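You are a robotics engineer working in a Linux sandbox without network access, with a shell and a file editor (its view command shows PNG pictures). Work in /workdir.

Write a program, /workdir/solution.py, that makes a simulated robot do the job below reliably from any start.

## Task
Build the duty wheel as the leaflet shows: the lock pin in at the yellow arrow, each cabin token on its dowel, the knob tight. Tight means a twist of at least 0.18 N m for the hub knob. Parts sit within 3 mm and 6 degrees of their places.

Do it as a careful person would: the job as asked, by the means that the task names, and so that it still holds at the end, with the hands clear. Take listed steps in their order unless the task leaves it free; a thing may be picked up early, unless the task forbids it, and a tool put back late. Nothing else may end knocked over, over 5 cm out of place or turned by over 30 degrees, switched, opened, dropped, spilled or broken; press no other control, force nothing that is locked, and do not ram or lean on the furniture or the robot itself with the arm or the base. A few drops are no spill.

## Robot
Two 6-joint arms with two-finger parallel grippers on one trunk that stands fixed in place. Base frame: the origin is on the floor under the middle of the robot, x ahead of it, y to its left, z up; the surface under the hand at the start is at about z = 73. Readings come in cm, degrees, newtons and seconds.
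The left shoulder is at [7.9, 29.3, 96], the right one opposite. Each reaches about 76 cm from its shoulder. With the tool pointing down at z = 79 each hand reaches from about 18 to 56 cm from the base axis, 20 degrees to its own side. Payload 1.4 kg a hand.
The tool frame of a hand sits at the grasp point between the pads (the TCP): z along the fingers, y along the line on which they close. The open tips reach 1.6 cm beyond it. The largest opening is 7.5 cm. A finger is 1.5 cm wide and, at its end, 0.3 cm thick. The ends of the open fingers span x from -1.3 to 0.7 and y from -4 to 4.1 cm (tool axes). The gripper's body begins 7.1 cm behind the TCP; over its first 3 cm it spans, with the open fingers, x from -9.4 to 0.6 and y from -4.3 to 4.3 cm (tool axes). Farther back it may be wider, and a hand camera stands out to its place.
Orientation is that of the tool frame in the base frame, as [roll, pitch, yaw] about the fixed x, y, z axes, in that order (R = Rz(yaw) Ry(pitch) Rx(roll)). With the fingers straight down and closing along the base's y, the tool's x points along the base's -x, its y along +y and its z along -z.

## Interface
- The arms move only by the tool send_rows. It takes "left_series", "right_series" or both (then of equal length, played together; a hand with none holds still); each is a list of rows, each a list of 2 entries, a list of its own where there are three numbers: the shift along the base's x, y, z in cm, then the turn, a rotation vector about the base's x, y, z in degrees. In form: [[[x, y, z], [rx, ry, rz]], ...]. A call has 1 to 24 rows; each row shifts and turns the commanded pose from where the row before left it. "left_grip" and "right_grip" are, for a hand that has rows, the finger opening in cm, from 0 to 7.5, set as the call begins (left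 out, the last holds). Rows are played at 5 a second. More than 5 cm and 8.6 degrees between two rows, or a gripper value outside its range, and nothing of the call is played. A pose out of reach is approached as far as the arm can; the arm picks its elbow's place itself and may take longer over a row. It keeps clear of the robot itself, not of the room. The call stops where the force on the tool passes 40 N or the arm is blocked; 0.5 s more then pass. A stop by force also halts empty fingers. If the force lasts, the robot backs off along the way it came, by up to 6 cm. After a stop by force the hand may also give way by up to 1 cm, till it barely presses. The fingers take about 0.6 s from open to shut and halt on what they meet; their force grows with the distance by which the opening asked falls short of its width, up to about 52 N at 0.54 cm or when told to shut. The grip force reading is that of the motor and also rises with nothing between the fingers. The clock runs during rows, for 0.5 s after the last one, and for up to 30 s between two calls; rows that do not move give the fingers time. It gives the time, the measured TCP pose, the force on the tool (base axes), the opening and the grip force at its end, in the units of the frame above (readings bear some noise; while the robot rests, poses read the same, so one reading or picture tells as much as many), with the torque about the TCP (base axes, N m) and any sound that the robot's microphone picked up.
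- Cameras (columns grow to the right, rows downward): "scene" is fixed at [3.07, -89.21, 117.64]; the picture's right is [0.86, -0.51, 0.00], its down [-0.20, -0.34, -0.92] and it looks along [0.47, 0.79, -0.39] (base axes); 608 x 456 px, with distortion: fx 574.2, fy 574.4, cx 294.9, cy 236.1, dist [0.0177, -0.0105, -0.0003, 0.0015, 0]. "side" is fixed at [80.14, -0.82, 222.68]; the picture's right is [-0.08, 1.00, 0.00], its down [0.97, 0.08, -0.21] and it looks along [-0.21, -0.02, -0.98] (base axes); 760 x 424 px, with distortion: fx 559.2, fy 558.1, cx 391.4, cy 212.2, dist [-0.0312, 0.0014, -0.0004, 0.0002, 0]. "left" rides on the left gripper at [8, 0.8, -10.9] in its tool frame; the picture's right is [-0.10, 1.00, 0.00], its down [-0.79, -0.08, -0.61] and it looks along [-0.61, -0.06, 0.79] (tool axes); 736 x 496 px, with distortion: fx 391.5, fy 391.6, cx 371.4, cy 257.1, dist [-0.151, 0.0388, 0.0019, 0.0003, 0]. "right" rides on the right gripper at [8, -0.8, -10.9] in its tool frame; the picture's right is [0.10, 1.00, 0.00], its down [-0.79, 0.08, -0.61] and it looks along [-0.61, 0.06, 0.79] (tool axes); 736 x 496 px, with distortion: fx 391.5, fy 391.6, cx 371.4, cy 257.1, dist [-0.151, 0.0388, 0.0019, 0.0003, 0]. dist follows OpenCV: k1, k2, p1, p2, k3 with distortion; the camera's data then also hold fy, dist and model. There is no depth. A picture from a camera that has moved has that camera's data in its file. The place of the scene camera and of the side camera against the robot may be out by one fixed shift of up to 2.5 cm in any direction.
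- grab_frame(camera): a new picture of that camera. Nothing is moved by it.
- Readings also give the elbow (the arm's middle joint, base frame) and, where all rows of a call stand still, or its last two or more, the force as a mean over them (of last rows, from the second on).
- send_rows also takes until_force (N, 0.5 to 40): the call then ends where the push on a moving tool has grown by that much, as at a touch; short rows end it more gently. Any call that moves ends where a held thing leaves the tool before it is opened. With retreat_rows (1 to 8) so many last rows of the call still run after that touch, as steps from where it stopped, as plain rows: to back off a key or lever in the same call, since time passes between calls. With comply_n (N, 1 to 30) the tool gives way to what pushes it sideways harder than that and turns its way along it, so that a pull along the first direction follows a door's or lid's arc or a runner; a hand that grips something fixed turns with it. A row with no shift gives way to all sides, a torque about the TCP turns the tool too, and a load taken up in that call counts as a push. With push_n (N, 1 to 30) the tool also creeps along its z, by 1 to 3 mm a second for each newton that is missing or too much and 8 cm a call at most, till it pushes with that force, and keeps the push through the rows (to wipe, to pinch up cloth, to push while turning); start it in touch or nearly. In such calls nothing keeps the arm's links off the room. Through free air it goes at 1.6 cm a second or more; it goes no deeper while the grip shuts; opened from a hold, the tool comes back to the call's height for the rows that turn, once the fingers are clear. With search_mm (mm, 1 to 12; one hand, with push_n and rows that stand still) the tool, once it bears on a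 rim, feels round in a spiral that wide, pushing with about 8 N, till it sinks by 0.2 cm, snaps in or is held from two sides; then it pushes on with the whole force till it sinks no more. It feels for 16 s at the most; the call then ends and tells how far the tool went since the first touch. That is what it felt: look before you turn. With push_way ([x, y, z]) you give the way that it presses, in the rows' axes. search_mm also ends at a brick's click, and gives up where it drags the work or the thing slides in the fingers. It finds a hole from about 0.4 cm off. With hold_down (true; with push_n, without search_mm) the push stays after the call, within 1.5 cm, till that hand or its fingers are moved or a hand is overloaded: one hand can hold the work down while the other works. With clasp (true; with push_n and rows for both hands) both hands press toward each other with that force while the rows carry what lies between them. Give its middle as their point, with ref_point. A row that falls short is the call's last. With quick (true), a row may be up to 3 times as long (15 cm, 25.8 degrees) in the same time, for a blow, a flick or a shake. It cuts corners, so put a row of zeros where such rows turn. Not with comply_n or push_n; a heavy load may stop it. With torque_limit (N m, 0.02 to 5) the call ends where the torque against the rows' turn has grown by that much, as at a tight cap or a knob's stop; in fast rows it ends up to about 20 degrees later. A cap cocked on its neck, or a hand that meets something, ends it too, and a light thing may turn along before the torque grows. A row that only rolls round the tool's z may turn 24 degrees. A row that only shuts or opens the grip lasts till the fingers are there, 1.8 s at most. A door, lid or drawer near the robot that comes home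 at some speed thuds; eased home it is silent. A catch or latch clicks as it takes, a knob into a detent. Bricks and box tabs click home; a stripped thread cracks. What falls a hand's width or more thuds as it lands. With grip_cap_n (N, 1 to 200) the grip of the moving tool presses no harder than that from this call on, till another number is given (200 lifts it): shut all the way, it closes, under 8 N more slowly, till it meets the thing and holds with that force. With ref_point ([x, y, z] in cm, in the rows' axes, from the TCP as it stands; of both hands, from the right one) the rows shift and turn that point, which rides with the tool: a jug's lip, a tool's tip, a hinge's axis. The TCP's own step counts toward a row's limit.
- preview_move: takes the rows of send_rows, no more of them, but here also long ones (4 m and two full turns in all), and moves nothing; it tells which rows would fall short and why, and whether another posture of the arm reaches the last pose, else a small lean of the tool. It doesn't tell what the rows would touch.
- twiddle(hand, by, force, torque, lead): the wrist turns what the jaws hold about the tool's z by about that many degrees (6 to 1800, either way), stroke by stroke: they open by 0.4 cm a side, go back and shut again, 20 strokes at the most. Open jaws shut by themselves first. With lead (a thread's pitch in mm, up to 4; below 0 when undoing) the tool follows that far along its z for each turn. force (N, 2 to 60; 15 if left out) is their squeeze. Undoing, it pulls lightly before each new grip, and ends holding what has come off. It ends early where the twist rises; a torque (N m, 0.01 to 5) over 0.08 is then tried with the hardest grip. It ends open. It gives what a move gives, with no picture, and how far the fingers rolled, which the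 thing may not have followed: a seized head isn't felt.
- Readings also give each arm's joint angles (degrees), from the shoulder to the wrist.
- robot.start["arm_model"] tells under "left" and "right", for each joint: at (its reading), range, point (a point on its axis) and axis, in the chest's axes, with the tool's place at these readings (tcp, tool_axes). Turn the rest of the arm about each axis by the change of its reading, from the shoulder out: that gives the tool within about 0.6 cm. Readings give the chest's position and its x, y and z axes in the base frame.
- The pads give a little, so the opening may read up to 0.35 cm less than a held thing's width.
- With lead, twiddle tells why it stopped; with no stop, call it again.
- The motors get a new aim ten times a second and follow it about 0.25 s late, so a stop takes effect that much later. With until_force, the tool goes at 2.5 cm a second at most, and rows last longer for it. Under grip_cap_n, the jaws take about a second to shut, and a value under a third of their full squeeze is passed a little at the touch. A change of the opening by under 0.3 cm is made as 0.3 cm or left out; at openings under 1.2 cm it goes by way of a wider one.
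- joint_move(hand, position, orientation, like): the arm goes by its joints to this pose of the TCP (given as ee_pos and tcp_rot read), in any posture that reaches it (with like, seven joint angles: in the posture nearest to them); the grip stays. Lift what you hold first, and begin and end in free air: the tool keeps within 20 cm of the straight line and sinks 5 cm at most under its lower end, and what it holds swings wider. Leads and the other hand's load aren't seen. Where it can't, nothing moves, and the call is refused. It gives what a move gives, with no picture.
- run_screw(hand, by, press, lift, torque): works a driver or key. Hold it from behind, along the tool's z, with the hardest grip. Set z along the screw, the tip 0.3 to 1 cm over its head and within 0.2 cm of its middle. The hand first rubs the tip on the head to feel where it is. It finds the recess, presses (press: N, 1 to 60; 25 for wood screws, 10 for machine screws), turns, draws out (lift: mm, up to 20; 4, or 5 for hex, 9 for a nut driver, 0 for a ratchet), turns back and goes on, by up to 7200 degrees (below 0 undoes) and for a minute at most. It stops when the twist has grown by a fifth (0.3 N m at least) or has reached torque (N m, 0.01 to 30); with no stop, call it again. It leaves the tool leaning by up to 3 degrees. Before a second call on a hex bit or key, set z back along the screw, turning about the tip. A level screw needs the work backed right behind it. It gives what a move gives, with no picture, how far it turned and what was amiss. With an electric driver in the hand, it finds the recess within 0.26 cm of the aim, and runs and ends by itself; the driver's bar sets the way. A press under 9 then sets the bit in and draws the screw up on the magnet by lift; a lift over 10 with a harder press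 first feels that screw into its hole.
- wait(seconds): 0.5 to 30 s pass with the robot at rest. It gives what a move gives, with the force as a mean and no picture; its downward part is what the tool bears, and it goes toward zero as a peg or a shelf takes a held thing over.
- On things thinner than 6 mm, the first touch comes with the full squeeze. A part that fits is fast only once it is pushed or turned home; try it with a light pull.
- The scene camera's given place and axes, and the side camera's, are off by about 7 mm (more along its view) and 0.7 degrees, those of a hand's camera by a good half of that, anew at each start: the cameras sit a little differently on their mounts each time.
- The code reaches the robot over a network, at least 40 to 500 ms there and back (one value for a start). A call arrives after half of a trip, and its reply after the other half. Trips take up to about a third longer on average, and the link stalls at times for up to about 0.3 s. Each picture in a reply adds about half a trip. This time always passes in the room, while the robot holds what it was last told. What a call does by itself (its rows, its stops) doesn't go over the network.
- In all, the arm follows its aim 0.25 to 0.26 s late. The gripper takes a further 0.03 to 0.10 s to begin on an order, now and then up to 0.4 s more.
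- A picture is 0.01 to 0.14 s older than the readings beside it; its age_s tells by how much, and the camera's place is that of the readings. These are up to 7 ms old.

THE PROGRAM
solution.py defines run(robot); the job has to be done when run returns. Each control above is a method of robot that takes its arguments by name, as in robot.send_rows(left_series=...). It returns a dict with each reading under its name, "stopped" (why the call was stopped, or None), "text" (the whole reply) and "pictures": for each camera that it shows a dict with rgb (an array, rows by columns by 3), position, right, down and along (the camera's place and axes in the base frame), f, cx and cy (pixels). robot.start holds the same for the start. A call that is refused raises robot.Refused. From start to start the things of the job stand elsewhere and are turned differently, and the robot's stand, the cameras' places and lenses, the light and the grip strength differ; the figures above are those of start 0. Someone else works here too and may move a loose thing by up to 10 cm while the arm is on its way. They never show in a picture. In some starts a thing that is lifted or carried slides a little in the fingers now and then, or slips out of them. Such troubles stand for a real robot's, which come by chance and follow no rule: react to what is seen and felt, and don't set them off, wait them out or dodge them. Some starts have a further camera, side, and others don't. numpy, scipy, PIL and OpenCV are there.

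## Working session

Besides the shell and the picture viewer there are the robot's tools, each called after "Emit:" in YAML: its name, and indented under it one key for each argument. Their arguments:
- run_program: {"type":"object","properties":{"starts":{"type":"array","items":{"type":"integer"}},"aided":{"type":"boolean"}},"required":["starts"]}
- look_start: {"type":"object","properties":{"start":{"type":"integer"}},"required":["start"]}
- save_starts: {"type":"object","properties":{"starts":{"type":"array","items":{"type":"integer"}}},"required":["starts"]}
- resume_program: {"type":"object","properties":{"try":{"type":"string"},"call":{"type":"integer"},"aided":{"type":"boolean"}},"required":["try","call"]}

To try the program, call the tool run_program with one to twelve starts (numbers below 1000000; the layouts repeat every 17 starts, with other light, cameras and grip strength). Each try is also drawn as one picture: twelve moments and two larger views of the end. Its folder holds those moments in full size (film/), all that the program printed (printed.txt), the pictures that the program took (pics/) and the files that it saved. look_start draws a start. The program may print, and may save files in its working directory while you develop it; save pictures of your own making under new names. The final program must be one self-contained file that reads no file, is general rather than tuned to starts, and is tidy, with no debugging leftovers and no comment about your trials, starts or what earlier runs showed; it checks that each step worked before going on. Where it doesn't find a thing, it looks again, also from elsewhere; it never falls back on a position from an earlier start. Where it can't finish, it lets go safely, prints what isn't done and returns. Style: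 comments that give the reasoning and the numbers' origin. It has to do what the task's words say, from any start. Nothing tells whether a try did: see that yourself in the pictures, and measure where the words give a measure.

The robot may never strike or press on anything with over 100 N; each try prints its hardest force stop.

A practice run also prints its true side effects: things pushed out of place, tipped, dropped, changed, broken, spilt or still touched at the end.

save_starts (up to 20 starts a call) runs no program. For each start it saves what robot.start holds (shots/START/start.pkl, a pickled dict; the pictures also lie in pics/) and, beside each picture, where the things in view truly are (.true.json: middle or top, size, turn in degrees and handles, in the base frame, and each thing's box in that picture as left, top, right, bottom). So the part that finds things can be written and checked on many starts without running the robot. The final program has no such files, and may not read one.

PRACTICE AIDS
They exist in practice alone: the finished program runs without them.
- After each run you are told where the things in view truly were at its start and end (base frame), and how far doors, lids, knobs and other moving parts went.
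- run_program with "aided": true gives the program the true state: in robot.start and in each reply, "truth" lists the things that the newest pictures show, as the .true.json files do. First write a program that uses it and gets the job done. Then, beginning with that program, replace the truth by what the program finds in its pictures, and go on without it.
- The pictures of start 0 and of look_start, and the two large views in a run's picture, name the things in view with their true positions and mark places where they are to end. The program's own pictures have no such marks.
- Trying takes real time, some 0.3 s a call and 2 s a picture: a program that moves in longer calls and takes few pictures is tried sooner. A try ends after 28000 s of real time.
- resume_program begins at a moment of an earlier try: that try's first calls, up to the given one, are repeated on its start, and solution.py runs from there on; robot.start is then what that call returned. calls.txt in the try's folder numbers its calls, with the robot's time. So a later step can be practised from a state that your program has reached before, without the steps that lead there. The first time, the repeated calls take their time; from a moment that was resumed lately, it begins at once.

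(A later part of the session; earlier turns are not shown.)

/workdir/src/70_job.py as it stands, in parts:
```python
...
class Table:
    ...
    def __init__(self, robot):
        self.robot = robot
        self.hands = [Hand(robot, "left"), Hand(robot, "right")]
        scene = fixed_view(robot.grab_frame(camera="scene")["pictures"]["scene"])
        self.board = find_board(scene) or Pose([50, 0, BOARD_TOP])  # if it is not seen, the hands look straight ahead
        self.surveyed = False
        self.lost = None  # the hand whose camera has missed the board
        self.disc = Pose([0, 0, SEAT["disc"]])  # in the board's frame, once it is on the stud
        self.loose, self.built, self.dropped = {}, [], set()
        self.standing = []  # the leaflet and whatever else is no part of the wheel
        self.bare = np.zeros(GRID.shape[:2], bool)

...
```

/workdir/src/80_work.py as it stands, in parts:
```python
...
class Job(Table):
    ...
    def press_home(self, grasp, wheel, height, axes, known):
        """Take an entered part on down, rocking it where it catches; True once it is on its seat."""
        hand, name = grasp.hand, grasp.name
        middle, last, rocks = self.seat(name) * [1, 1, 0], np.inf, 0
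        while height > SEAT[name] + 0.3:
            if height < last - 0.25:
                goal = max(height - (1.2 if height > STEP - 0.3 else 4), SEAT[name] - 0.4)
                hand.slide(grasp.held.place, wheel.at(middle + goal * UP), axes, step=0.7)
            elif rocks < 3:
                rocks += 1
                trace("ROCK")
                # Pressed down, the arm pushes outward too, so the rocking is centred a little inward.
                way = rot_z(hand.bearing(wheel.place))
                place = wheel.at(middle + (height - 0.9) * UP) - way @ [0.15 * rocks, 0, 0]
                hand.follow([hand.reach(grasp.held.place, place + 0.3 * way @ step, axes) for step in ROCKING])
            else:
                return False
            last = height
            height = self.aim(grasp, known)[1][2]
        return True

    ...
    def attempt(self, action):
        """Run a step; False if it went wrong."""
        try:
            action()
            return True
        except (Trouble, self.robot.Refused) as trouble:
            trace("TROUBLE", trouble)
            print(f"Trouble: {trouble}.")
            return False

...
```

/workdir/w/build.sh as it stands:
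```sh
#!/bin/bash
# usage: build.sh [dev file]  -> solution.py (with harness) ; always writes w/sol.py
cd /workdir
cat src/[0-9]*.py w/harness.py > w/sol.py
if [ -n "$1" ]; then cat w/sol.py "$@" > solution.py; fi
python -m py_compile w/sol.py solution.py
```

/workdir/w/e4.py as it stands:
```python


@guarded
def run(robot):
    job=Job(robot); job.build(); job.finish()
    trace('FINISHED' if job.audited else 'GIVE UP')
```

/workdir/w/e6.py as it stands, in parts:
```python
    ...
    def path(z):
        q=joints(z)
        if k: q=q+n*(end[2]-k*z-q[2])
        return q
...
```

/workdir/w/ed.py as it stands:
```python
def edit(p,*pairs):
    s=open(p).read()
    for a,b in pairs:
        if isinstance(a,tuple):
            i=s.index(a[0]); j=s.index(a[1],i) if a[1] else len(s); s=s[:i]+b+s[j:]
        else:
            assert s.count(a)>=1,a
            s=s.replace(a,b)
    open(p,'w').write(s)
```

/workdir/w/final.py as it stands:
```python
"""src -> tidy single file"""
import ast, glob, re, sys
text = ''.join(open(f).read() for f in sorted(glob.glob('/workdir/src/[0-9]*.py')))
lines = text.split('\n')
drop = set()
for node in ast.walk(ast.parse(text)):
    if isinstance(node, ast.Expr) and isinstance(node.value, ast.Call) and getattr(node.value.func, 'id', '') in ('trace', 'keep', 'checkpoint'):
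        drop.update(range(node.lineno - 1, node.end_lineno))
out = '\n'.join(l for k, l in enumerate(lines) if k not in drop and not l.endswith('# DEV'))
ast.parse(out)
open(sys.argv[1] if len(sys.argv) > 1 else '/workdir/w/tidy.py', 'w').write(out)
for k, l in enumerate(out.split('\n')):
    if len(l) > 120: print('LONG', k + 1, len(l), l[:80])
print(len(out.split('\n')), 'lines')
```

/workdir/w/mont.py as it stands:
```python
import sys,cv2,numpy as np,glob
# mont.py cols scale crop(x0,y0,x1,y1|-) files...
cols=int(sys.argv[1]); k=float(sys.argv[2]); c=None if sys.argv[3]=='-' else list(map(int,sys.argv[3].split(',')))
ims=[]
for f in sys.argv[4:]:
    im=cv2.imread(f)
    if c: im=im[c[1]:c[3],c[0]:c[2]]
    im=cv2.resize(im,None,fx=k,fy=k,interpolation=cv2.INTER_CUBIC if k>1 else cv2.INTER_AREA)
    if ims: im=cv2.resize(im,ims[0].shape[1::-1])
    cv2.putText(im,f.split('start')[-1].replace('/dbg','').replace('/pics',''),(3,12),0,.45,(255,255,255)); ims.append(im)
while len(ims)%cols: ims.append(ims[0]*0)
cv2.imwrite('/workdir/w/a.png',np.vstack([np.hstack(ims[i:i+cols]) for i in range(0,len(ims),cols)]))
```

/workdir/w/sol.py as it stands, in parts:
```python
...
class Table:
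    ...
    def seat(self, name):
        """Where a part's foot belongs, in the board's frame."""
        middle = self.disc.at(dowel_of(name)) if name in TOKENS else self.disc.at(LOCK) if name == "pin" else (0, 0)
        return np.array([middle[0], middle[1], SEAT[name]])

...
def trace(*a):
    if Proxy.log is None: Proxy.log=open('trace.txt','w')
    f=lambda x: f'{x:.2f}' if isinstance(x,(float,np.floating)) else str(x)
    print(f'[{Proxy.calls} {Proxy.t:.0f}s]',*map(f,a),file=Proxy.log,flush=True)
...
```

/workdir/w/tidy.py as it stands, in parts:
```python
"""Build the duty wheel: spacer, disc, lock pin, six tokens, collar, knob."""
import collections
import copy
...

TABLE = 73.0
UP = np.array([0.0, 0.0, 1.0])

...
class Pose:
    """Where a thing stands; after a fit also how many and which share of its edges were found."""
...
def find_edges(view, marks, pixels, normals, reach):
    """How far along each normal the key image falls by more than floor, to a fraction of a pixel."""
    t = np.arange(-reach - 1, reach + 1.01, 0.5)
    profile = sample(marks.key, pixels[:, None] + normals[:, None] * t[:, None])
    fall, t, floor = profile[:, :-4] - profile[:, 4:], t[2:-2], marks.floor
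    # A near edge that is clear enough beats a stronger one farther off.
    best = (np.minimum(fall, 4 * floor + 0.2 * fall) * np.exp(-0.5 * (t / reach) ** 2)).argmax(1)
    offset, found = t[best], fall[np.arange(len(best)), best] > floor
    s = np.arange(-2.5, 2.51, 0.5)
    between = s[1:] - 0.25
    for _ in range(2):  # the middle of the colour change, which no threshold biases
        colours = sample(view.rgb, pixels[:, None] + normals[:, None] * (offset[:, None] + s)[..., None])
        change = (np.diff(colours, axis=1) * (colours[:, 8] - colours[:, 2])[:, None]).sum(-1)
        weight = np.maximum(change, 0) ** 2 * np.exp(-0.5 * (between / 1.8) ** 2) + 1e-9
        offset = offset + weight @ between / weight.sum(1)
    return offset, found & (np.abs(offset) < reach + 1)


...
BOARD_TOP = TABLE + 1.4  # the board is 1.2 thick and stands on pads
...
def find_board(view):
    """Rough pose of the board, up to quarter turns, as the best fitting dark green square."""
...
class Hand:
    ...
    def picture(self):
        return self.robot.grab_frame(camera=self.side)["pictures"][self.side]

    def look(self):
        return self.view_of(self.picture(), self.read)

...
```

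```bash
cd /workdir; grep -n -B7 -A3 "TROUBLE" runs/051_start130/trace.txt | cut -c1-220
```

```text
19-[73 184s]   at [0.08 0.06 3.64] lean 0.31 wheel [57.41 -5.84 74.24] 0.40 0.95 184 F [0.1, 0.0, 0.7] J3 60
20-[75 187s]   held [ 0.02 -0.01  0.01] up [-0.27  0.21] 0.59 67
21-[75 187s]   at [ 0.06  0.02 -0.05] lean 0.68 wheel [57.43 -5.93 74.21] 0.48 0.83 131 F [0.2, -0.4, 2.1] J3 63
22-[79 193s] done spacer [-0.03 -0.02 -0.01] -0.01 0.81 0.81
23-[79 193s] CHECKPOINT put_disc1
24-[79 193s] ===== disc 1.12 right 30 -38.18 34.85 None
25-[84 203s] far [ 51.88 -45.96  73.  ] 0.95
26:[86 207s] TROUBLE the disc is not where it was
27-[88 211s] CHECKPOINT put_disc2
28-[90 214s] ===== disc 1.14 right 30 -30.44 40.11 None
29-[95 226s] far [ 49.59 -38.64  72.91] 0.99
--
67-[146 335s]   at [0.31 0.03 2.57] lean 3.01 wheel [57.1  -5.72 74.37] 2.87 0.69 186 F [0.1, 0.9, 1.5] J3 54
68-[146 335s] MISSED
69-[148 340s]   held [-0.15 -0.05  0.16] up [ 0.34 -0.24] 0.96 52
70-[148 340s]   at [0.02 0.01 3.35] lean 0.31 wheel [57.13 -5.74 74.29] 0.65 0.78 192 F [0.3, 0.0, 1.5] J3 52
71-[150 345s]   held [-0.15 -0.05  0.16] up [ 0.34 -0.24] 0.89 48
72-[150 345s]   at [0.04 0.31 1.7 ] lean 0.37 wheel [57.14 -5.75 74.3 ] 0.79 0.73 202 F [0.5, -0.3, 1.1] J3 54
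73-[152 348s]   held [-0.34 -0.07  0.48] up [ 0.31 -0.24] 1.00 18
74:[152 348s] TROUBLE the board is not where it was
75-[155 355s]   held [-0.34 -0.07  0.48] up [ 0.31 -0.24] 1.00 52
76-[163 373s] CHECKPOINT turn_arrow2
77-[165 376s] disc [-0.04 -0.14  0.92] -1.15 0.15 0.87 239 0.99 145
--
92-[193 441s]   held [ 0.05 -0.02  0.03] up [ 0.16 -0.07] 0.98 56
93-[193 441s]   at [ 0.57 -0.29  4.75] lean 1.11 wheel [57.21 -5.82 74.48] 0.51 0.86 170 F [6.3, 1.3, -1.5] J3 50
94-[195 445s]   held [ 0.05 -0.02  0.03] up [ 0.16 -0.07] 0.98 56
95-[195 445s]   at [-0.07  0.06  3.24] lean 0.50 wheel [57.18 -5.85 74.31] 0.65 0.77 192 F [-0.1, 0.1, 1.1] J3 52
96-[197 450s]   held [ 0.05 -0.02  0.03] up [ 0.16 -0.07] 0.88 50
97-[197 450s]   at [0.   0.15 1.64] lean 0.32 wheel [57.2  -5.81 74.29] 0.68 0.73 201 F [0.8, -0.9, 1.1] J3 53
98-[199 453s]   held [-0.16 -0.06  0.38] up [ 0.26 -0.07] 1.00 21
99:[199 453s] TROUBLE the board is not where it was
100-[202 461s]   held [-0.16 -0.06  0.38] up [ 0.26 -0.07] 1.00 56
101-[210 478s] CHECKPOINT turn_arrow3
102-[212 481s] disc [-0.   -0.06  0.91] -0.16 0.19 0.86 240 0.99 143
```

```bash
cd /workdir; sed -n 44,135p runs/051_start130/trace.txt | cut -c1-200; python w/mont.py 3 0.62 - runs/051_start130/dbg/{0148,0150,0152,0195,0197,0199}.jpg && echo ok
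```

```text
[113 261s]   at [ 0.16 -0.16  2.37] lean 0.42 wheel [57.27 -5.79 74.25] 0.49 0.94 216 F [-0.7, -0.6, -0.5] J3 57
[115 263s]   held [-0.2  -0.04 -0.05] up [ 0.51 -0.36] 0.89 293
[115 263s]   at [0.01 0.11 0.03] lean 0.68 wheel [57.27 -5.79 74.25] 0.49 0.94 216 F [0.6, -1.1, 0.2] J3 60
[119 269s] disc [-0.07 -0.11  0.92] -2.17 0.12 0.87 251 1.00 140
[119 269s] CHECKPOINT turn_arrow1
[121 272s] disc [-0.07 -0.12  0.92] -2.10 0.18 0.89 233 0.99 144
[123 280s]    settle [-0.01 -0.14 -0.2 ] [25.26 51.86 80.95  7.2  -0.91 -1.08] [-0.2   0.24 -0.08  0.09  0.25 -0.01] [ 1.  1.  1. -1.  1.  1.] [ 0.44  1.53  1.09 -1.49  0.99  0.78] [0.4, 0.1, 0.9]
[124 281s] grip 3.18 1.10
[125 283s] turned 2.10 1.60
[130 290s] disc [-0.08 -0.09  0.91] -0.41 0.15 0.86 247 0.99 145
[130 290s] CHECKPOINT put_pin1
[130 290s] ===== pin 7.91 right 60 17.51 61.64 None
[132 302s] far [ 75.94 -14.82  72.54] 0.83
[134 307s] near [ 75.87 -14.39  72.6 ] 1.00 miss [ 0.11  0.35 -0.22] J3 34
[136 312s] near [ 75.94 -14.39  72.62] 1.00 miss [ 0.15 -0.15  0.05] J3 34
[137 315s] grip 1.63 43.90
[140 322s]   held [-0.15 -0.05  0.16] up [ 0.34 -0.24] 1.00 54
[140 322s]   at [ 0.12 -0.58  4.43] lean 0.77 wheel [57.2  -5.69 74.47] 0.49 0.78 185 F [4.5, 1.2, -0.9] J3 51
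[142 326s]   held [-0.15 -0.05  0.16] up [ 0.34 -0.24] 0.93 50
[142 326s]   at [-0.17  0.01  2.99] lean 0.20 wheel [57.15 -5.71 74.28] 0.63 0.76 193 F [-0.4, -1.0, -0.1] J3 54
[144 330s]   held [-0.15 -0.05  0.16] up [ 0.34 -0.24] 1.00 54
[144 330s]   at [ 0.19 -0.11  3.44] lean 0.42 wheel [57.12 -5.7  74.29] 0.67 0.80 198 F [-0.2, 0.0, 1.2] J3 52
[146 335s]   held [-0.15 -0.05  0.16] up [ 0.34 -0.24] 0.93 50
[146 335s]   at [0.31 0.03 2.57] lean 3.01 wheel [57.1  -5.72 74.37] 2.87 0.69 186 F [0.1, 0.9, 1.5] J3 54
[146 335s] MISSED
[148 340s]   held [-0.15 -0.05  0.16] up [ 0.34 -0.24] 0.96 52
[148 340s]   at [0.02 0.01 3.35] lean 0.31 wheel [57.13 -5.74 74.29] 0.65 0.78 192 F [0.3, 0.0, 1.5] J3 52
[150 345s]   held [-0.15 -0.05  0.16] up [ 0.34 -0.24] 0.89 48
[150 345s]   at [0.04 0.31 1.7 ] lean 0.37 wheel [57.14 -5.75 74.3 ] 0.79 0.73 202 F [0.5, -0.3, 1.1] J3 54
[152 348s]   held [-0.34 -0.07  0.48] up [ 0.31 -0.24] 1.00 18
[152 348s] TROUBLE the board is not where it was
[155 355s]   held [-0.34 -0.07  0.48] up [ 0.31 -0.24] 1.00 52
[163 373s] CHECKPOINT turn_arrow2
[165 376s] disc [-0.04 -0.14  0.92] -1.15 0.15 0.87 239 0.99 145
[167 384s]    settle [ 0.1  -0.09 -0.01] [24.81 51.87 81.34  6.78 -0.08 -0.1 ] [-0.16 -0.01  0.18 -0.38  0.06 -0.17] [ 1.  1.  1. -1.  1.  1.] [ 0.41  1.75  0.88 -1.19  1.02  0.88] [1.0, 0.1, 1.2]
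[168 386s] grip 3.17 12.80
[169 388s] turned 1.15 1.04
[174 395s] disc [-0.01 -0.09  0.92] 1.10 0.15 0.86 219 1.00 145
[176 403s]    settle [ 0.   -0.07 -0.09] [24.7  52.08 80.38  7.53  0.08  0.09] [-0.03  0.09  0.01 -0.03 -0.12 -0.07] [ 1.  1.  1. -1.  1.  1.] [ 0.4   1.75  0.83 -1.28  0.96  0.78] [0.6, -0.8, 1.7]
[177 405s] grip 3.17 16.80
[178 406s] turned -1.10 -0.99
[183 413s] disc [ 0.03 -0.06  0.91] 0.60 0.18 0.85 224 0.99 143
[183 413s] CHECKPOINT put_pin2
[183 413s] ===== pin 7.86 right 60 17.41 61.65 None
[185 424s] far [ 75.43 -15.09  72.51] 0.83
[187 430s] near [ 75.3  -14.7   72.61] 1.00 miss [ 0.08  0.52 -0.09] J3 40
[189 434s] near [ 75.36 -14.71  72.62] 1.00 miss [ 0.   -0.06 -0.05] J3 39
[190 436s] grip 1.62 45.60
[193 441s]   held [ 0.05 -0.02  0.03] up [ 0.16 -0.07] 0.98 56
[193 441s]   at [ 0.57 -0.29  4.75] lean 1.11 wheel [57.21 -5.82 74.48] 0.51 0.86 170 F [6.3, 1.3, -1.5] J3 50
[195 445s]   held [ 0.05 -0.02  0.03] up [ 0.16 -0.07] 0.98 56
[195 445s]   at [-0.07  0.06  3.24] lean 0.50 wheel [57.18 -5.85 74.31] 0.65 0.77 192 F [-0.1, 0.1, 1.1] J3 52
[197 450s]   held [ 0.05 -0.02  0.03] up [ 0.16 -0.07] 0.88 50
[197 450s]   at [0.   0.15 1.64] lean 0.32 wheel [57.2  -5.81 74.29] 0.68 0.73 201 F [0.8, -0.9, 1.1] J3 53
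[199 453s]   held [-0.16 -0.06  0.38] up [ 0.26 -0.07] 1.00 21
[199 453s] TROUBLE the board is not where it was
[202 461s]   held [-0.16 -0.06  0.38] up [ 0.26 -0.07] 1.00 56
[210 478s] CHECKPOINT turn_arrow3
[212 481s] disc [-0.   -0.06  0.91] -0.16 0.19 0.86 240 0.99 143
[212 481s] CHECKPOINT put_pin3
[212 481s] ===== pin 6.10 right 57 17.41 61.55 None
[214 495s] far [ 75.26 -15.13  72.53] 0.92
[216 501s] near [ 75.14 -14.75  72.62] 1.00 miss [-0.24  0.36 -0.35] J3 30
[218 506s] near [ 75.15 -14.75  72.63] 1.00 miss [-0.04  0.   -0.04] J3 32
[219 508s] grip 1.63 44.40
[222 514s]   held [0.02 0.03 0.08] up [-0.05  0.01] 1.00 57
[222 514s]   at [ 0.28 -0.3   4.51] lean 0.37 wheel [57.19 -5.79 74.46] 0.47 0.83 194 F [5.8, 1.6, -0.4] J3 46
[224 519s]   held [0.02 0.03 0.08] up [-0.05  0.01] 1.00 57
[224 519s]   at [ 0.14 -0.03  3.32] lean 0.47 wheel [57.17 -5.82 74.31] 0.61 0.80 198 F [0.3, -0.5, 0.2] J3 48
[226 524s]   held [0.02 0.03 0.08] up [-0.05  0.01] 0.95 54
[226 524s]   at [0.04 0.25 1.78] lean 0.64 wheel [57.22 -5.77 74.31] 0.66 0.70 183 F [1.5, -1.2, 1.2] J3 49
[228 527s]   held [-0.13  0.03  0.3 ] up [-0.19  0.01] 1.00 23
[228 527s]   at [ 0.17  0.6  -0.02] lean 0.80 wheel [57.33 -5.98 74.27] 0.93 0.65 160 F [0.6, -0.1, 1.7] J3 49
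[232 533s] done pin [-0.01 -0.04 -0.04] -0.94 0.83 0.83
[232 533s] CHECKPOINT put_blue1
[232 533s] ===== blue 2.72 right 44 54.73 19.94 None
[234 538s] far [42.85 23.4  72.99] 1.00
[236 542s] near [42.65 23.6  73.02] 0.90 miss [-0.03  0.27 -0.13] J3 49
[238 547s] near [42.66 23.61 73.  ] 0.77 miss [ 0.34 -0.    0.3 ] J3 49
[240 551s] near [42.64 23.6  73.01] 0.75 miss [ 0.03 -0.03 -0.01] J3 49
[241 553s] grip 4.03 40.50
[244 560s]   held [-0.01 -0.04 -0.11] up [0.35 0.41] 0.58 52
[244 560s]   at [-0.36 -0.04  3.61] lean 0.85 wheel [57.47 -5.92 74.22] 0.36 0.83 209 F [-5.4, -1.4, 0.4] J3 69
[246 565s]   held [ 0.01 -0.03 -0.13] up [0.18 0.42] 0.72 64
[246 565s]   at [-0.05 -0.03  1.53] lean 0.40 wheel [57.36 -5.84 74.16] 0.51 0.77 200 F [0.0, -0.1, 1.4] J3 69
[248 570s]   held [-0.06 -0.01 -0.01] up [-0.28  0.52] 0.67 60
[248 570s]   at [ 0.05 -0.02 -0.01] lean 0.13 wheel [57.38 -5.84 74.18] 1.11 0.66 172 F [-0.9, -0.3, 3.0] J3 70
[252 576s] done blue [-0.02  0.04 -0.03] 1.67 1.00 1.00
[252 576s] CHECKPOINT put_yellow1
[252 576s] ===== yellow 2.40 right 44 35.05 18.58 None
[254 580s] far [50.7  15.45 72.87] 1.00
[256 584s] near [50.56 15.59 72.87] 0.87 miss [-0.07  0.14 -0.14] J3 54
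ok
```

View /workdir/w/a.png

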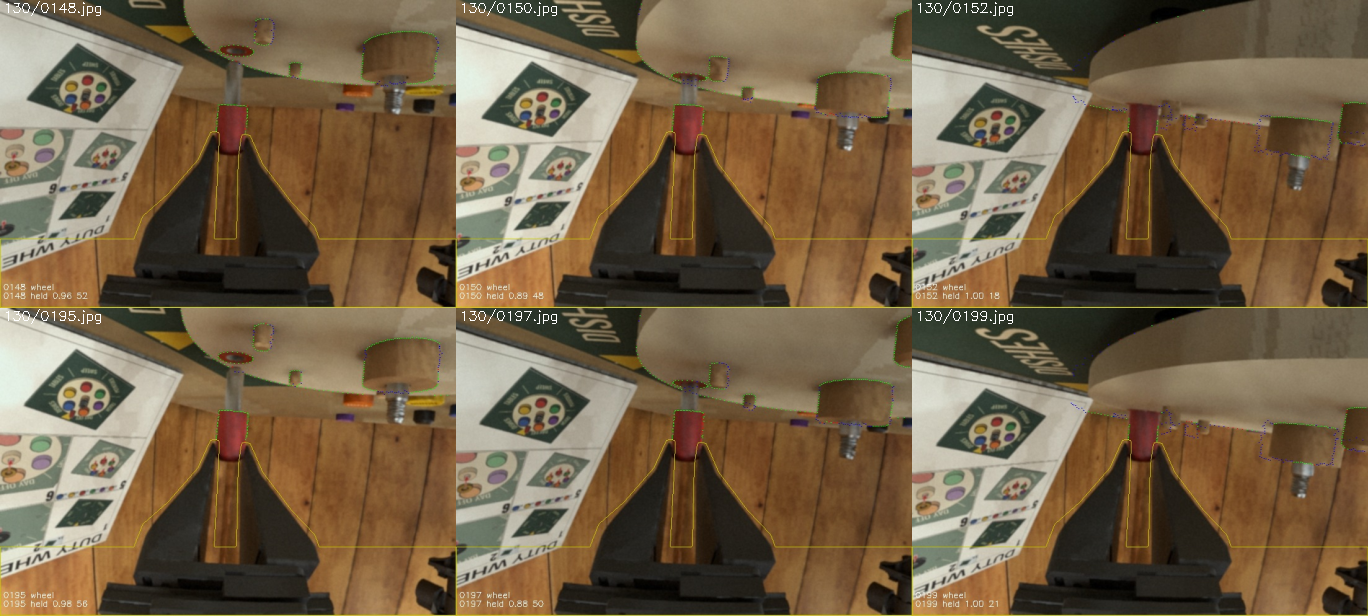

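```bash
cd /workdir; python - <<'E'
import sys; sys.path.insert(0,'w')
from ed import edit
edit('src/80_work.py',
('''        middle, last, rocks = self.seat(name) * [1, 1, 0], np.inf, 0
''','''        middle, last, rocks = self.seat(name) * [1, 1, 0], np.inf, 0
        if grasp.pitch > 50:  # the camera will end level with the disc, and a wheel seen edge on cannot be fitted
            known = wheel
'''))
E
for s in 135 134 130; do echo "== $s"; grep "=====\|MISSED\|   at " runs/051_start$s/trace.txt | grep -B3 "MISSED" | cut -c1-150; done; grep "=====" runs/051_start135/trace.txt
```

```text
== 135
[242 497s]   at [ 0.19 -0.09  1.97] lean 0.78 wheel [ 37.46 -15.86  74.28] 0.51 0.89 302 F [-0.2, -0.3, 0.5] J3 63
[244 501s]   at [-0.06  0.04  1.47] lean 0.54 wheel [ 37.46 -15.87  74.31] 0.43 0.86 289 F [0.1, -0.4, 0.9] J3 62
[246 505s]   at [0.01 0.04 0.76] lean 1.54 wheel [ 37.39 -15.92  74.3 ] 1.75 0.83 302 F [-0.1, 0.8, 3.5] J3 63
[246 505s] MISSED
--
[269 558s]   at [-0.26 -0.38  1.18] lean 1.07 wheel [ 37.46 -15.65  74.28] 0.24 0.97 382 F [0.7, -1.1, 2.5] J3 142
[271 562s]   at [-0.04 -0.07  1.62] lean 0.20 wheel [ 37.43 -15.64  74.29] 0.24 0.98 411 F [-0.2, -0.8, 1.6] J3 142
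[273 566s]   at [-0.39 -0.13  0.89] lean 4.79 wheel [ 37.51 -15.5   74.39] 3.94 0.96 401 F [-3.5, -3.3, 13.7] J3 143
[273 566s] MISSED
[275 570s]   at [-0.01  0.06  1.58] lean 0.04 wheel [ 37.45 -15.63  74.29] 0.25 0.99 416 F [-0.2, 0.1, 2.1] J3 142
[277 575s]   at [-0.32 -0.14  0.89] lean 4.75 wheel [ 37.52 -15.5   74.4 ] 4.00 0.97 405 F [-2.5, -3.4, 12.5] J3 143
[277 575s] MISSED
[279 580s]   at [0.02 0.2  1.54] lean 0.21 wheel [ 37.42 -15.65  74.28] 0.33 0.99 416 F [0.2, 0.2, 1.2] J3 141
[281 584s]   at [-0.37 -0.04  0.88] lean 4.87 wheel [ 37.52 -15.52  74.4 ] 3.95 0.98 408 F [-2.4, -4.1, 11.3] J3 143
[281 584s] MISSED
[283 588s]   at [ 0.03 -0.16  1.57] lean 0.15 wheel [ 37.42 -15.66  74.29] 0.40 0.97 409 F [0.1, -0.4, 1.4] J3 142
[285 593s]   at [-0.3  -0.35  0.86] lean 4.95 wheel [ 37.51 -15.5   74.41] 4.01 0.97 399 F [-2.4, -2.3, 13.9] J3 143
[285 593s] MISSED
[287 597s]   at [-0.31  0.06  1.5 ] lean 0.21 wheel [ 37.44 -15.61  74.3 ] 0.38 0.98 392 F [-0.7, -0.3, 1.0] J3 142
[289 601s]   at [-0.44 -0.13  0.86] lean 4.73 wheel [ 37.52 -15.52  74.39] 3.81 0.98 406 F [-3.1, -3.5, 12.0] J3 143
[289 601s] MISSED
--
[332 688s]   at [-0.26 -0.1   1.53] lean 0.41 wheel [ 37.57 -15.89  74.16] 0.41 0.94 617 F [0.3, -0.8, 0.6] J3 85
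[334 692s]   at [0.01 0.12 1.5 ] lean 0.53 wheel [ 37.57 -15.87  74.15] 0.41 0.94 619 F [0.2, -0.2, 1.2] J3 84
[336 696s]   at [ 0.19 -0.46  0.99] lean 1.04 wheel [ 37.59 -15.83  74.13] 0.35 0.94 614 F [0.1, 0.0, 2.0] J3 85
[336 696s] MISSED
[338 700s]   at [ 0.01 -0.16  1.83] lean 0.41 wheel [ 37.62 -15.84  74.18] 0.42 0.95 606 F [0.6, -1.1, 2.1] J3 85
[340 705s]   at [ 0.21 -0.43  1.01] lean 1.19 wheel [ 37.6  -15.78  74.12] 0.36 0.95 620 F [-0.8, -0.3, 2.7] J3 85
[340 705s] MISSED
[342 709s]   at [-0.08  0.14  1.64] lean 0.09 wheel [ 37.61 -15.79  74.15] 0.37 0.95 625 F [1.1, -0.1, 0.9] J3 85
[344 713s]   at [ 0.23 -0.34  1.01] lean 0.91 wheel [ 37.57 -15.64  74.12] 0.24 0.95 619 F [-0.6, 0.9, 2.7] J3 86
[344 713s] MISSED
== 134
[92 197s]   at [-0.    0.04  6.6 ] lean 0.89 wheel [ 50.98 -10.85  74.3 ] 0.75 1.00 249 F [-5.5, -2.9, -1.2] J3 54
[94 200s]   at [ 0.03 -0.09  4.63] lean 0.07 wheel [ 50.98 -10.85  74.3 ] 0.75 1.00 249 F [0.1, -0.6, -0.4] J3 57
[96 204s]   at [-0.25 -0.26  4.07] lean 0.50 wheel [ 50.98 -10.85  74.3 ] 0.75 1.00 249 F [2.2, -0.1, 10.8] J3 58
[96 204s] MISSED
--
[242 501s]   at [ 0.52 -0.16  2.38] lean 1.23 wheel [ 51.09 -11.5   74.21] 0.32 0.96 298 F [0.7, -1.1, 1.5] J3 53
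[244 504s]   at [-0.08 -0.05  1.84] lean 0.34 wheel [ 51.11 -11.53  74.22] 0.29 0.95 285 F [0.5, -0.4, 1.7] J3 53
[246 509s]   at [0.05 0.04 0.73] lean 1.47 wheel [ 51.25 -11.58  74.21] 1.19 0.95 259 F [-1.8, 0.2, 2.0] J3 54
[246 509s] MISSED
--
[331 682s]   at [ 0.21 -0.47  1.91] lean 0.67 wheel [ 50.98 -11.22  74.31] 0.85 0.90 446 F [-0.7, -0.4, 2.3] J3 60
[333 686s]   at [-0.05 -0.02  1.36] lean 0.35 wheel [ 51.   -11.21  74.31] 0.89 0.92 493 F [-1.0, -0.5, -0.3] J3 58
[335 690s]   at [0.07 0.02 0.88] lean 1.16 wheel [ 50.97 -11.18  74.3 ] 1.84 0.93 493 F [-1.3, -1.2, 3.3] J3 59
[335 690s] MISSED
[337 694s]   at [-0.01  0.07  1.58] lean 0.24 wheel [ 50.9  -11.22  74.33] 0.92 0.91 480 F [-0.1, 0.1, 1.2] J3 58
[339 699s]   at [0.04 0.1  0.85] lean 2.89 wheel [ 50.88 -11.23  74.37] 3.28 0.91 475 F [0.1, -0.9, 3.5] J3 60
[339 699s] MISSED
--
[345 711s]   at [ 0.06 -0.02  1.96] lean 0.16 wheel [ 50.95 -11.27  74.35] 0.80 0.91 452 F [0.9, 0.2, 0.5] J3 58
[347 715s]   at [-0.   -0.13  1.83] lean 0.29 wheel [ 50.92 -11.26  74.35] 0.85 0.92 471 F [0.7, 0.4, 0.9] J3 60
[349 719s]   at [0.03 0.01 0.83] lean 3.04 wheel [ 50.9  -11.28  74.38] 3.30 0.95 494 F [-0.9, 0.4, 2.8] J3 61
[349 719s] MISSED
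[351 723s]   at [0.29 0.05 2.15] lean 0.37 wheel [ 50.89 -11.25  74.31] 0.85 0.91 430 F [0.2, 0.2, 0.9] J3 58
[353 728s]   at [-0.05  0.06  1.41] lean 0.25 wheel [ 50.91 -11.21  74.33] 0.91 0.90 477 F [-0.3, -0.4, 1.5] J3 59
[355 733s]   at [0.04 0.08 0.83] lean 2.76 wheel [ 50.89 -11.21  74.4 ] 3.94 0.90 469 F [0.8, 0.1, 5.5] J3 58
[355 733s] MISSED
--
[406 830s]   at [-0.07  0.2   1.6 ] lean 0.47 wheel [ 51.23 -11.57  74.07] 0.06 0.96 634 F [-0.2, -0.2, 0.8] J3 49
[408 834s]   at [-0.02 -0.    1.61] lean 0.12 wheel [ 51.21 -11.54  74.09] 0.07 0.94 616 F [0.5, -1.0, 0.9] J3 49
[410 838s]   at [ 0.43 -0.18  0.99] lean 1.09 wheel [ 51.14 -11.58  74.04] 0.11 0.91 597 F [0.6, 0.0, 1.1] J3 50
[410 838s] MISSED
== 130
[142 326s]   at [-0.17  0.01  2.99] lean 0.20 wheel [57.15 -5.71 74.28] 0.63 0.76 193 F [-0.4, -1.0, -0.1] J3 54
[144 330s]   at [ 0.19 -0.11  3.44] lean 0.42 wheel [57.12 -5.7  74.29] 0.67 0.80 198 F [-0.2, 0.0, 1.2] J3 52
[146 335s]   at [0.31 0.03 2.57] lean 3.01 wheel [57.1  -5.72 74.37] 2.87 0.69 186 F [0.1, 0.9, 1.5] J3 54
[146 335s] MISSED
--
[264 601s]   at [-0.02 -0.43  1.35] lean 0.35 wheel [57.43 -5.88 74.03] 0.58 0.71 168 F [0.6, -0.4, 1.2] J3 98
[266 606s]   at [ 0.17 -0.08  1.41] lean 1.39 wheel [57.44 -5.89 74.02] 0.62 0.69 164 F [0.5, -0.2, 1.0] J3 98
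[268 611s]   at [-0.02 -0.    0.69] lean 1.82 wheel [57.46 -5.79 74.05] 1.94 0.76 168 F [-3.4, -1.0, 5.0] J3 97
[268 611s] MISSED
[270 615s]   at [0.01 0.02 1.74] lean 0.21 wheel [57.44 -5.79 74.04] 0.55 0.78 195 F [-0.4, 0.2, 1.1] J3 96
[272 620s]   at [-0.02 -0.01  0.67] lean 1.99 wheel [57.49 -5.75 74.06] 1.98 0.76 169 F [-2.9, -1.7, 5.8] J3 96
[272 620s] MISSED
--
[407 916s]   at [-0.17 -0.36  2.22] lean 0.49 wheel [57.59 -6.15 74.13] 0.28 0.95 624 F [0.3, -0.1, 0.9] J3 59
[409 920s]   at [0.06 0.02 1.73] lean 0.06 wheel [57.61 -6.17 74.16] 0.24 0.93 617 F [0.5, -0.2, 1.4] J3 58
[411 925s]   at [ 0.44 -0.27  0.91] lean 0.97 wheel [57.44 -6.09 74.11] 0.36 0.93 624 F [-0.9, 0.3, 2.9] J3 59
[411 925s] MISSED
[413 930s]   at [ 0.04 -0.03  1.71] lean 0.28 wheel [57.48 -6.07 74.22] 0.23 0.94 627 F [-0.2, -0.7, 0.6] J3 59
[415 935s]   at [ 0.54 -0.15  0.93] lean 1.16 wheel [57.32 -6.07 74.09] 0.30 0.94 630 F [-0.5, 0.2, 2.9] J3 60
[415 935s] MISSED
[55 105s] ===== spacer 4.05 right 40 27.26 24.19 None
[82 183s] ===== disc 0.65 right 0 10.93 -15.70 None
[120 258s] ===== pin 1.35 right 35 8.37 59.80 None
[144 303s] ===== blue 0.96 left 15 -4.45 -88.39 None
[163 340s] ===== yellow 0.89 left 15 -23.86 -51.31 None
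[185 381s] ===== red 1.36 right 30 69.99 26.04 None
[208 429s] ===== green 0.53 right 8 55.58 17.16 None
[228 466s] ===== purple 1.66 left 40 8.95 -57.09 None
[254 521s] ===== orange 1.01 right 20 49.62 5.01 None
[297 616s] ===== collar 0.67 right 20 60.54 24.26 None
[319 659s] ===== knob 1.54 left 40 0.47 -64.33 None
```

```bash
cd /workdir; sed -n 62,90p runs/051_start134/trace.txt | cut -c1-170; sed -n 152,168p runs/051_start131/trace.txt | cut -c1-170; sed -n 20,32p runs/051_start134/calls.txt | cut -c1-200; grep -n "^14[5-9]\|^15[0-3]" runs/051_start134/calls.txt | cut -c1-250
```

```text
[135 274s]   held [ 0.17  0.02 -0.07] up [0.07 0.59] 1.00 7
[135 274s]   at [ 0.25  0.13 -0.06] lean 1.13 wheel [ 50.87 -11.43  74.21] 1.20 0.83 245 F [0.1, 0.8, 2.7] J3 99
[139 280s] done pin [-0.05 -0.   -0.06] -0.96 0.98 1.00
[139 280s] CHECKPOINT put_blue1
[139 280s] ===== blue 0.92 right 15 58.71 17.02 None
[141 284s] far [31.11  9.93 73.34] 1.00
[143 288s] near [30.99  9.96 73.39] 1.00 miss [-0.16  0.16  0.07] J3 82
[145 291s] near [30.99  9.94 73.4 ] 1.00 miss [-0.04 -0.04 -0.1 ] J3 83
[146 293s] grip 4.02 49.90
[147 295s] TROUBLE the right arm was stopped: stopped in row 8 (right hand): the held thing left the tool; the commanded pose is now the measured one
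[152 306s] CHECKPOINT put_blue2
[154 311s] done blue [-0.09  0.05  0.47] 2.17 0.00 0.06
[156 314s] done blue [-0.06  0.06  0.43] 2.13 0.00 0.05
[161 330s] done blue [ 0.   -0.04 -0.28] 1.42 0.00 0.04
[163 335s] done blue [ 0.01  0.   -0.  ] 1.70 0.00 0.03
[166 341s] ===== blue 0.92 right 15 58.51 16.94 None
[170 352s] far [31.39 10.21 73.35] 1.00
[172 356s] near [31.1  10.29 73.39] 1.00 miss [-0.29  0.31 -0.25] J3 81
[174 359s] near [31.11 10.31 73.41] 0.99 miss [-0.05  0.01 -0.16] J3 81
[175 361s] grip 4.02 49.90
[178 367s]   held [0.08 0.02 0.13] up [-0.93  0.13] 1.00 100
[178 367s]   at [-0.3  -0.24  3.73] lean 0.79 wheel [ 51.05 -11.34  74.29] 0.21 0.95 224 F [-4.6, -1.2, 0.2] J3 54
[180 371s]   held [0.08 0.02 0.13] up [-0.93  0.13] 0.99 99
[180 371s]   at [-0.3  -0.46  1.22] lean 1.03 wheel [ 50.97 -11.12  74.29] 0.31 0.91 195 F [-1.6, -1.1, 0.8] J3 57
[182 374s]   held [0.08 0.02 0.13] up [-0.93  0.13] 0.95 95
[182 374s]   at [0.23 0.11 1.85] lean 0.43 wheel [ 50.94 -11.13  74.29] 0.29 0.91 196 F [0.2, -1.3, 0.1] J3 56
[184 378s]   held [0.08 0.02 0.13] up [-0.93  0.13] 1.00 100
[184 378s]   at [0.02 0.12 1.45] lean 0.22 wheel [ 50.97 -11.11  74.29] 0.32 0.91 203 F [0.9, 0.3, 0.5] J3 57
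[186 382s]   held [0.08 0.02 0.13] up [-0.93  0.13] 0.98 98
[266 665s] done orange [-0.    0.01 -0.02] 1.68 1.00 1.00
[266 665s] CHECKPOINT put_collar1
[266 665s] ===== collar 0.79 left 20 -10.05 -34.55 None
[268 670s] far [59.56 20.43 72.9 ] 0.96
[270 674s] near [59.62 20.45 72.84] 0.96 miss [ 0.   -0.   -0.22] J3 56
[272 679s] near [59.59 20.45 72.79] 0.95 miss [ 0.01 -0.01 -0.06] J3 58
[273 682s] grip 2.62 44.50
[274 684s] TROUBLE the left arm was stopped: stopped in row 7 (left hand): the held thing left the tool; the commanded pose is now the measured one
[279 696s] CHECKPOINT put_collar2
[281 701s] done collar [-0.11  0.02 -0.4 ] 2.90 0.00 0.25
[283 706s] done collar [ 0.07 -0.08 -0.36] 2.94 0.00 0.26
[286 717s] done collar [-0.1  -0.02 -0.35] 2.95 0.00 0.12
[288 722s] done collar [-0.06 -0.   -0.31] 2.99 0.00 0.22
[290 726s] ===== collar 0.71 left 20 -9.63 -34.58 None
[292 730s] far [59.31 20.56 72.9 ] 0.98
[294 734s] near [59.44 20.55 72.82] 0.94 miss [ 0.2   0.02 -0.34] J3 58
[296 739s] near [59.43 20.55 72.79] 0.91 miss [-0.04  0.07 -0.09] J3 58
20 38.4 s send_rows
21 38.5 s grab_frame
22 41.5 s send_rows
23 41.5 s grab_frame
24 44.9 s send_rows
25 44.9 s grab_frame
26 47.9 s send_rows
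27 48.0 s grab_frame
28 52.1 s send_rows
29 55.9 s send_rows
30 56.0 s grab_frame
31 58.8 s send_rows
32 58.8 s grab_frame
145:145 291.4 s grab_frame
146:146 292.9 s send_rows
147:147 295.4 s send_rows
148:148 296.7 s send_rows
149:149 298.9 s send_rows
150:150 299.6 s joint_move
151:151 305.0 s send_rows
152:152 305.8 s joint_move
153:153 311.1 s send_rows
```

```bash
cd /workdir; python - <<'E'
import sys; sys.path.insert(0,'w')
from ed import edit
edit('src/10_base.py',
('''"""Build the duty wheel: spacer, disc, lock pin, six tokens, collar, knob."""
''','''"""Build the duty wheel in the leaflet's order: spacer, disc, lock pin, six tokens, collar, knob.

The arms read their poses some millimetres and degrees wrong, while a peg only forgives 1.4 mm.  So
both arms are first calibrated on the board, and each part is then guided by the hand's own camera,
which shows the held part and the wheel in one picture.  After each step a picture has to show the
part in its place; a step that went wrong is begun anew from a fresh look.

Lengths are in cm and angles in degrees, in the base frame unless another is named.
"""
'''),
('''TABLE = 73.0
''','''TABLE = 73.0  # as the task gives it; the arms are calibrated to this level
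'''))
edit('src/20_view.py',
('''        change = (np.diff(colours, axis=1) * (colours[:, 8] - colours[:, 2])[:, None]).sum(-1)
        weight = np.maximum(change, 0) ** 2''','''        slope = (np.diff(colours, axis=1) * (colours[:, 8] - colours[:, 2])[:, None]).sum(-1)
        weight = np.maximum(slope, 0) ** 2'''))
edit('src/70_job.py',
('''        self.board = find_board(scene) or Pose([50, 0, BOARD_TOP])  # if it is not seen, the hands look straight ahead
''','''        # This only aims the first looks of the hand cameras.  Without it they begin straight ahead.
        self.board = find_board(scene) or Pose([50, 0, BOARD_TOP])
'''))
edit('src/80_work.py',
('''        """Run a step; False if it went wrong."""
''','''        """Run a step; False if it went wrong.  A fit that breaks down on a poor picture counts as such, too."""
'''),
('''        except (Trouble, self.robot.Refused) as trouble:
            trace("TROUBLE", trouble)
''','''        except (Trouble, self.robot.Refused, ValueError, cv2.error) as trouble:
            trace("TROUBLE", trouble, "" if isinstance(trouble, Trouble) else traceback.format_exc())
'''))
E
python w/final.py; python w/lint.py w/tidy.py; grep -n "import\|sol\b\|solution" w/mock.py | head; grep -n "#" w/tidy.py | wc -l; grep -n -i "trace\|keep(\|DEV\|checkpoint\|pickle\|open(" w/tidy.py
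```

```text
2034 lines
2:import sys,os,runpy,pickle,json,glob,time
3:import numpy as np, cv2
5:import sol as S
6:from sol import Pose,forward,inverse,turn,turn_of,rot_z,lathe,PROFILE,TOKENS,UP,Rotation,norm,wrap
179:        runpy.run_path('/workdir/solution.py')['run'](m); print(n,m.report(),f'real {time.time()-t:.0f}s',flush=True)
138
```

```bash
cd /workdir; bash w/build.sh w/e4.py; cp w/tidy.py solution.py; (TR=1 python w/mock.py 5 | tail -4) & (python w/mock.py 8 | tail -3); wait
```

```text
The knob was tightened to a reading of 0.45 N m.
The duty wheel is built.
5 t=868 not placed: [] events {'knob tight': 15} real 64s
The knob was tightened to a reading of 0.45 N m.
The duty wheel is built.
8 t=878 not placed: [] events {'knob tight': 22} real 75s
```

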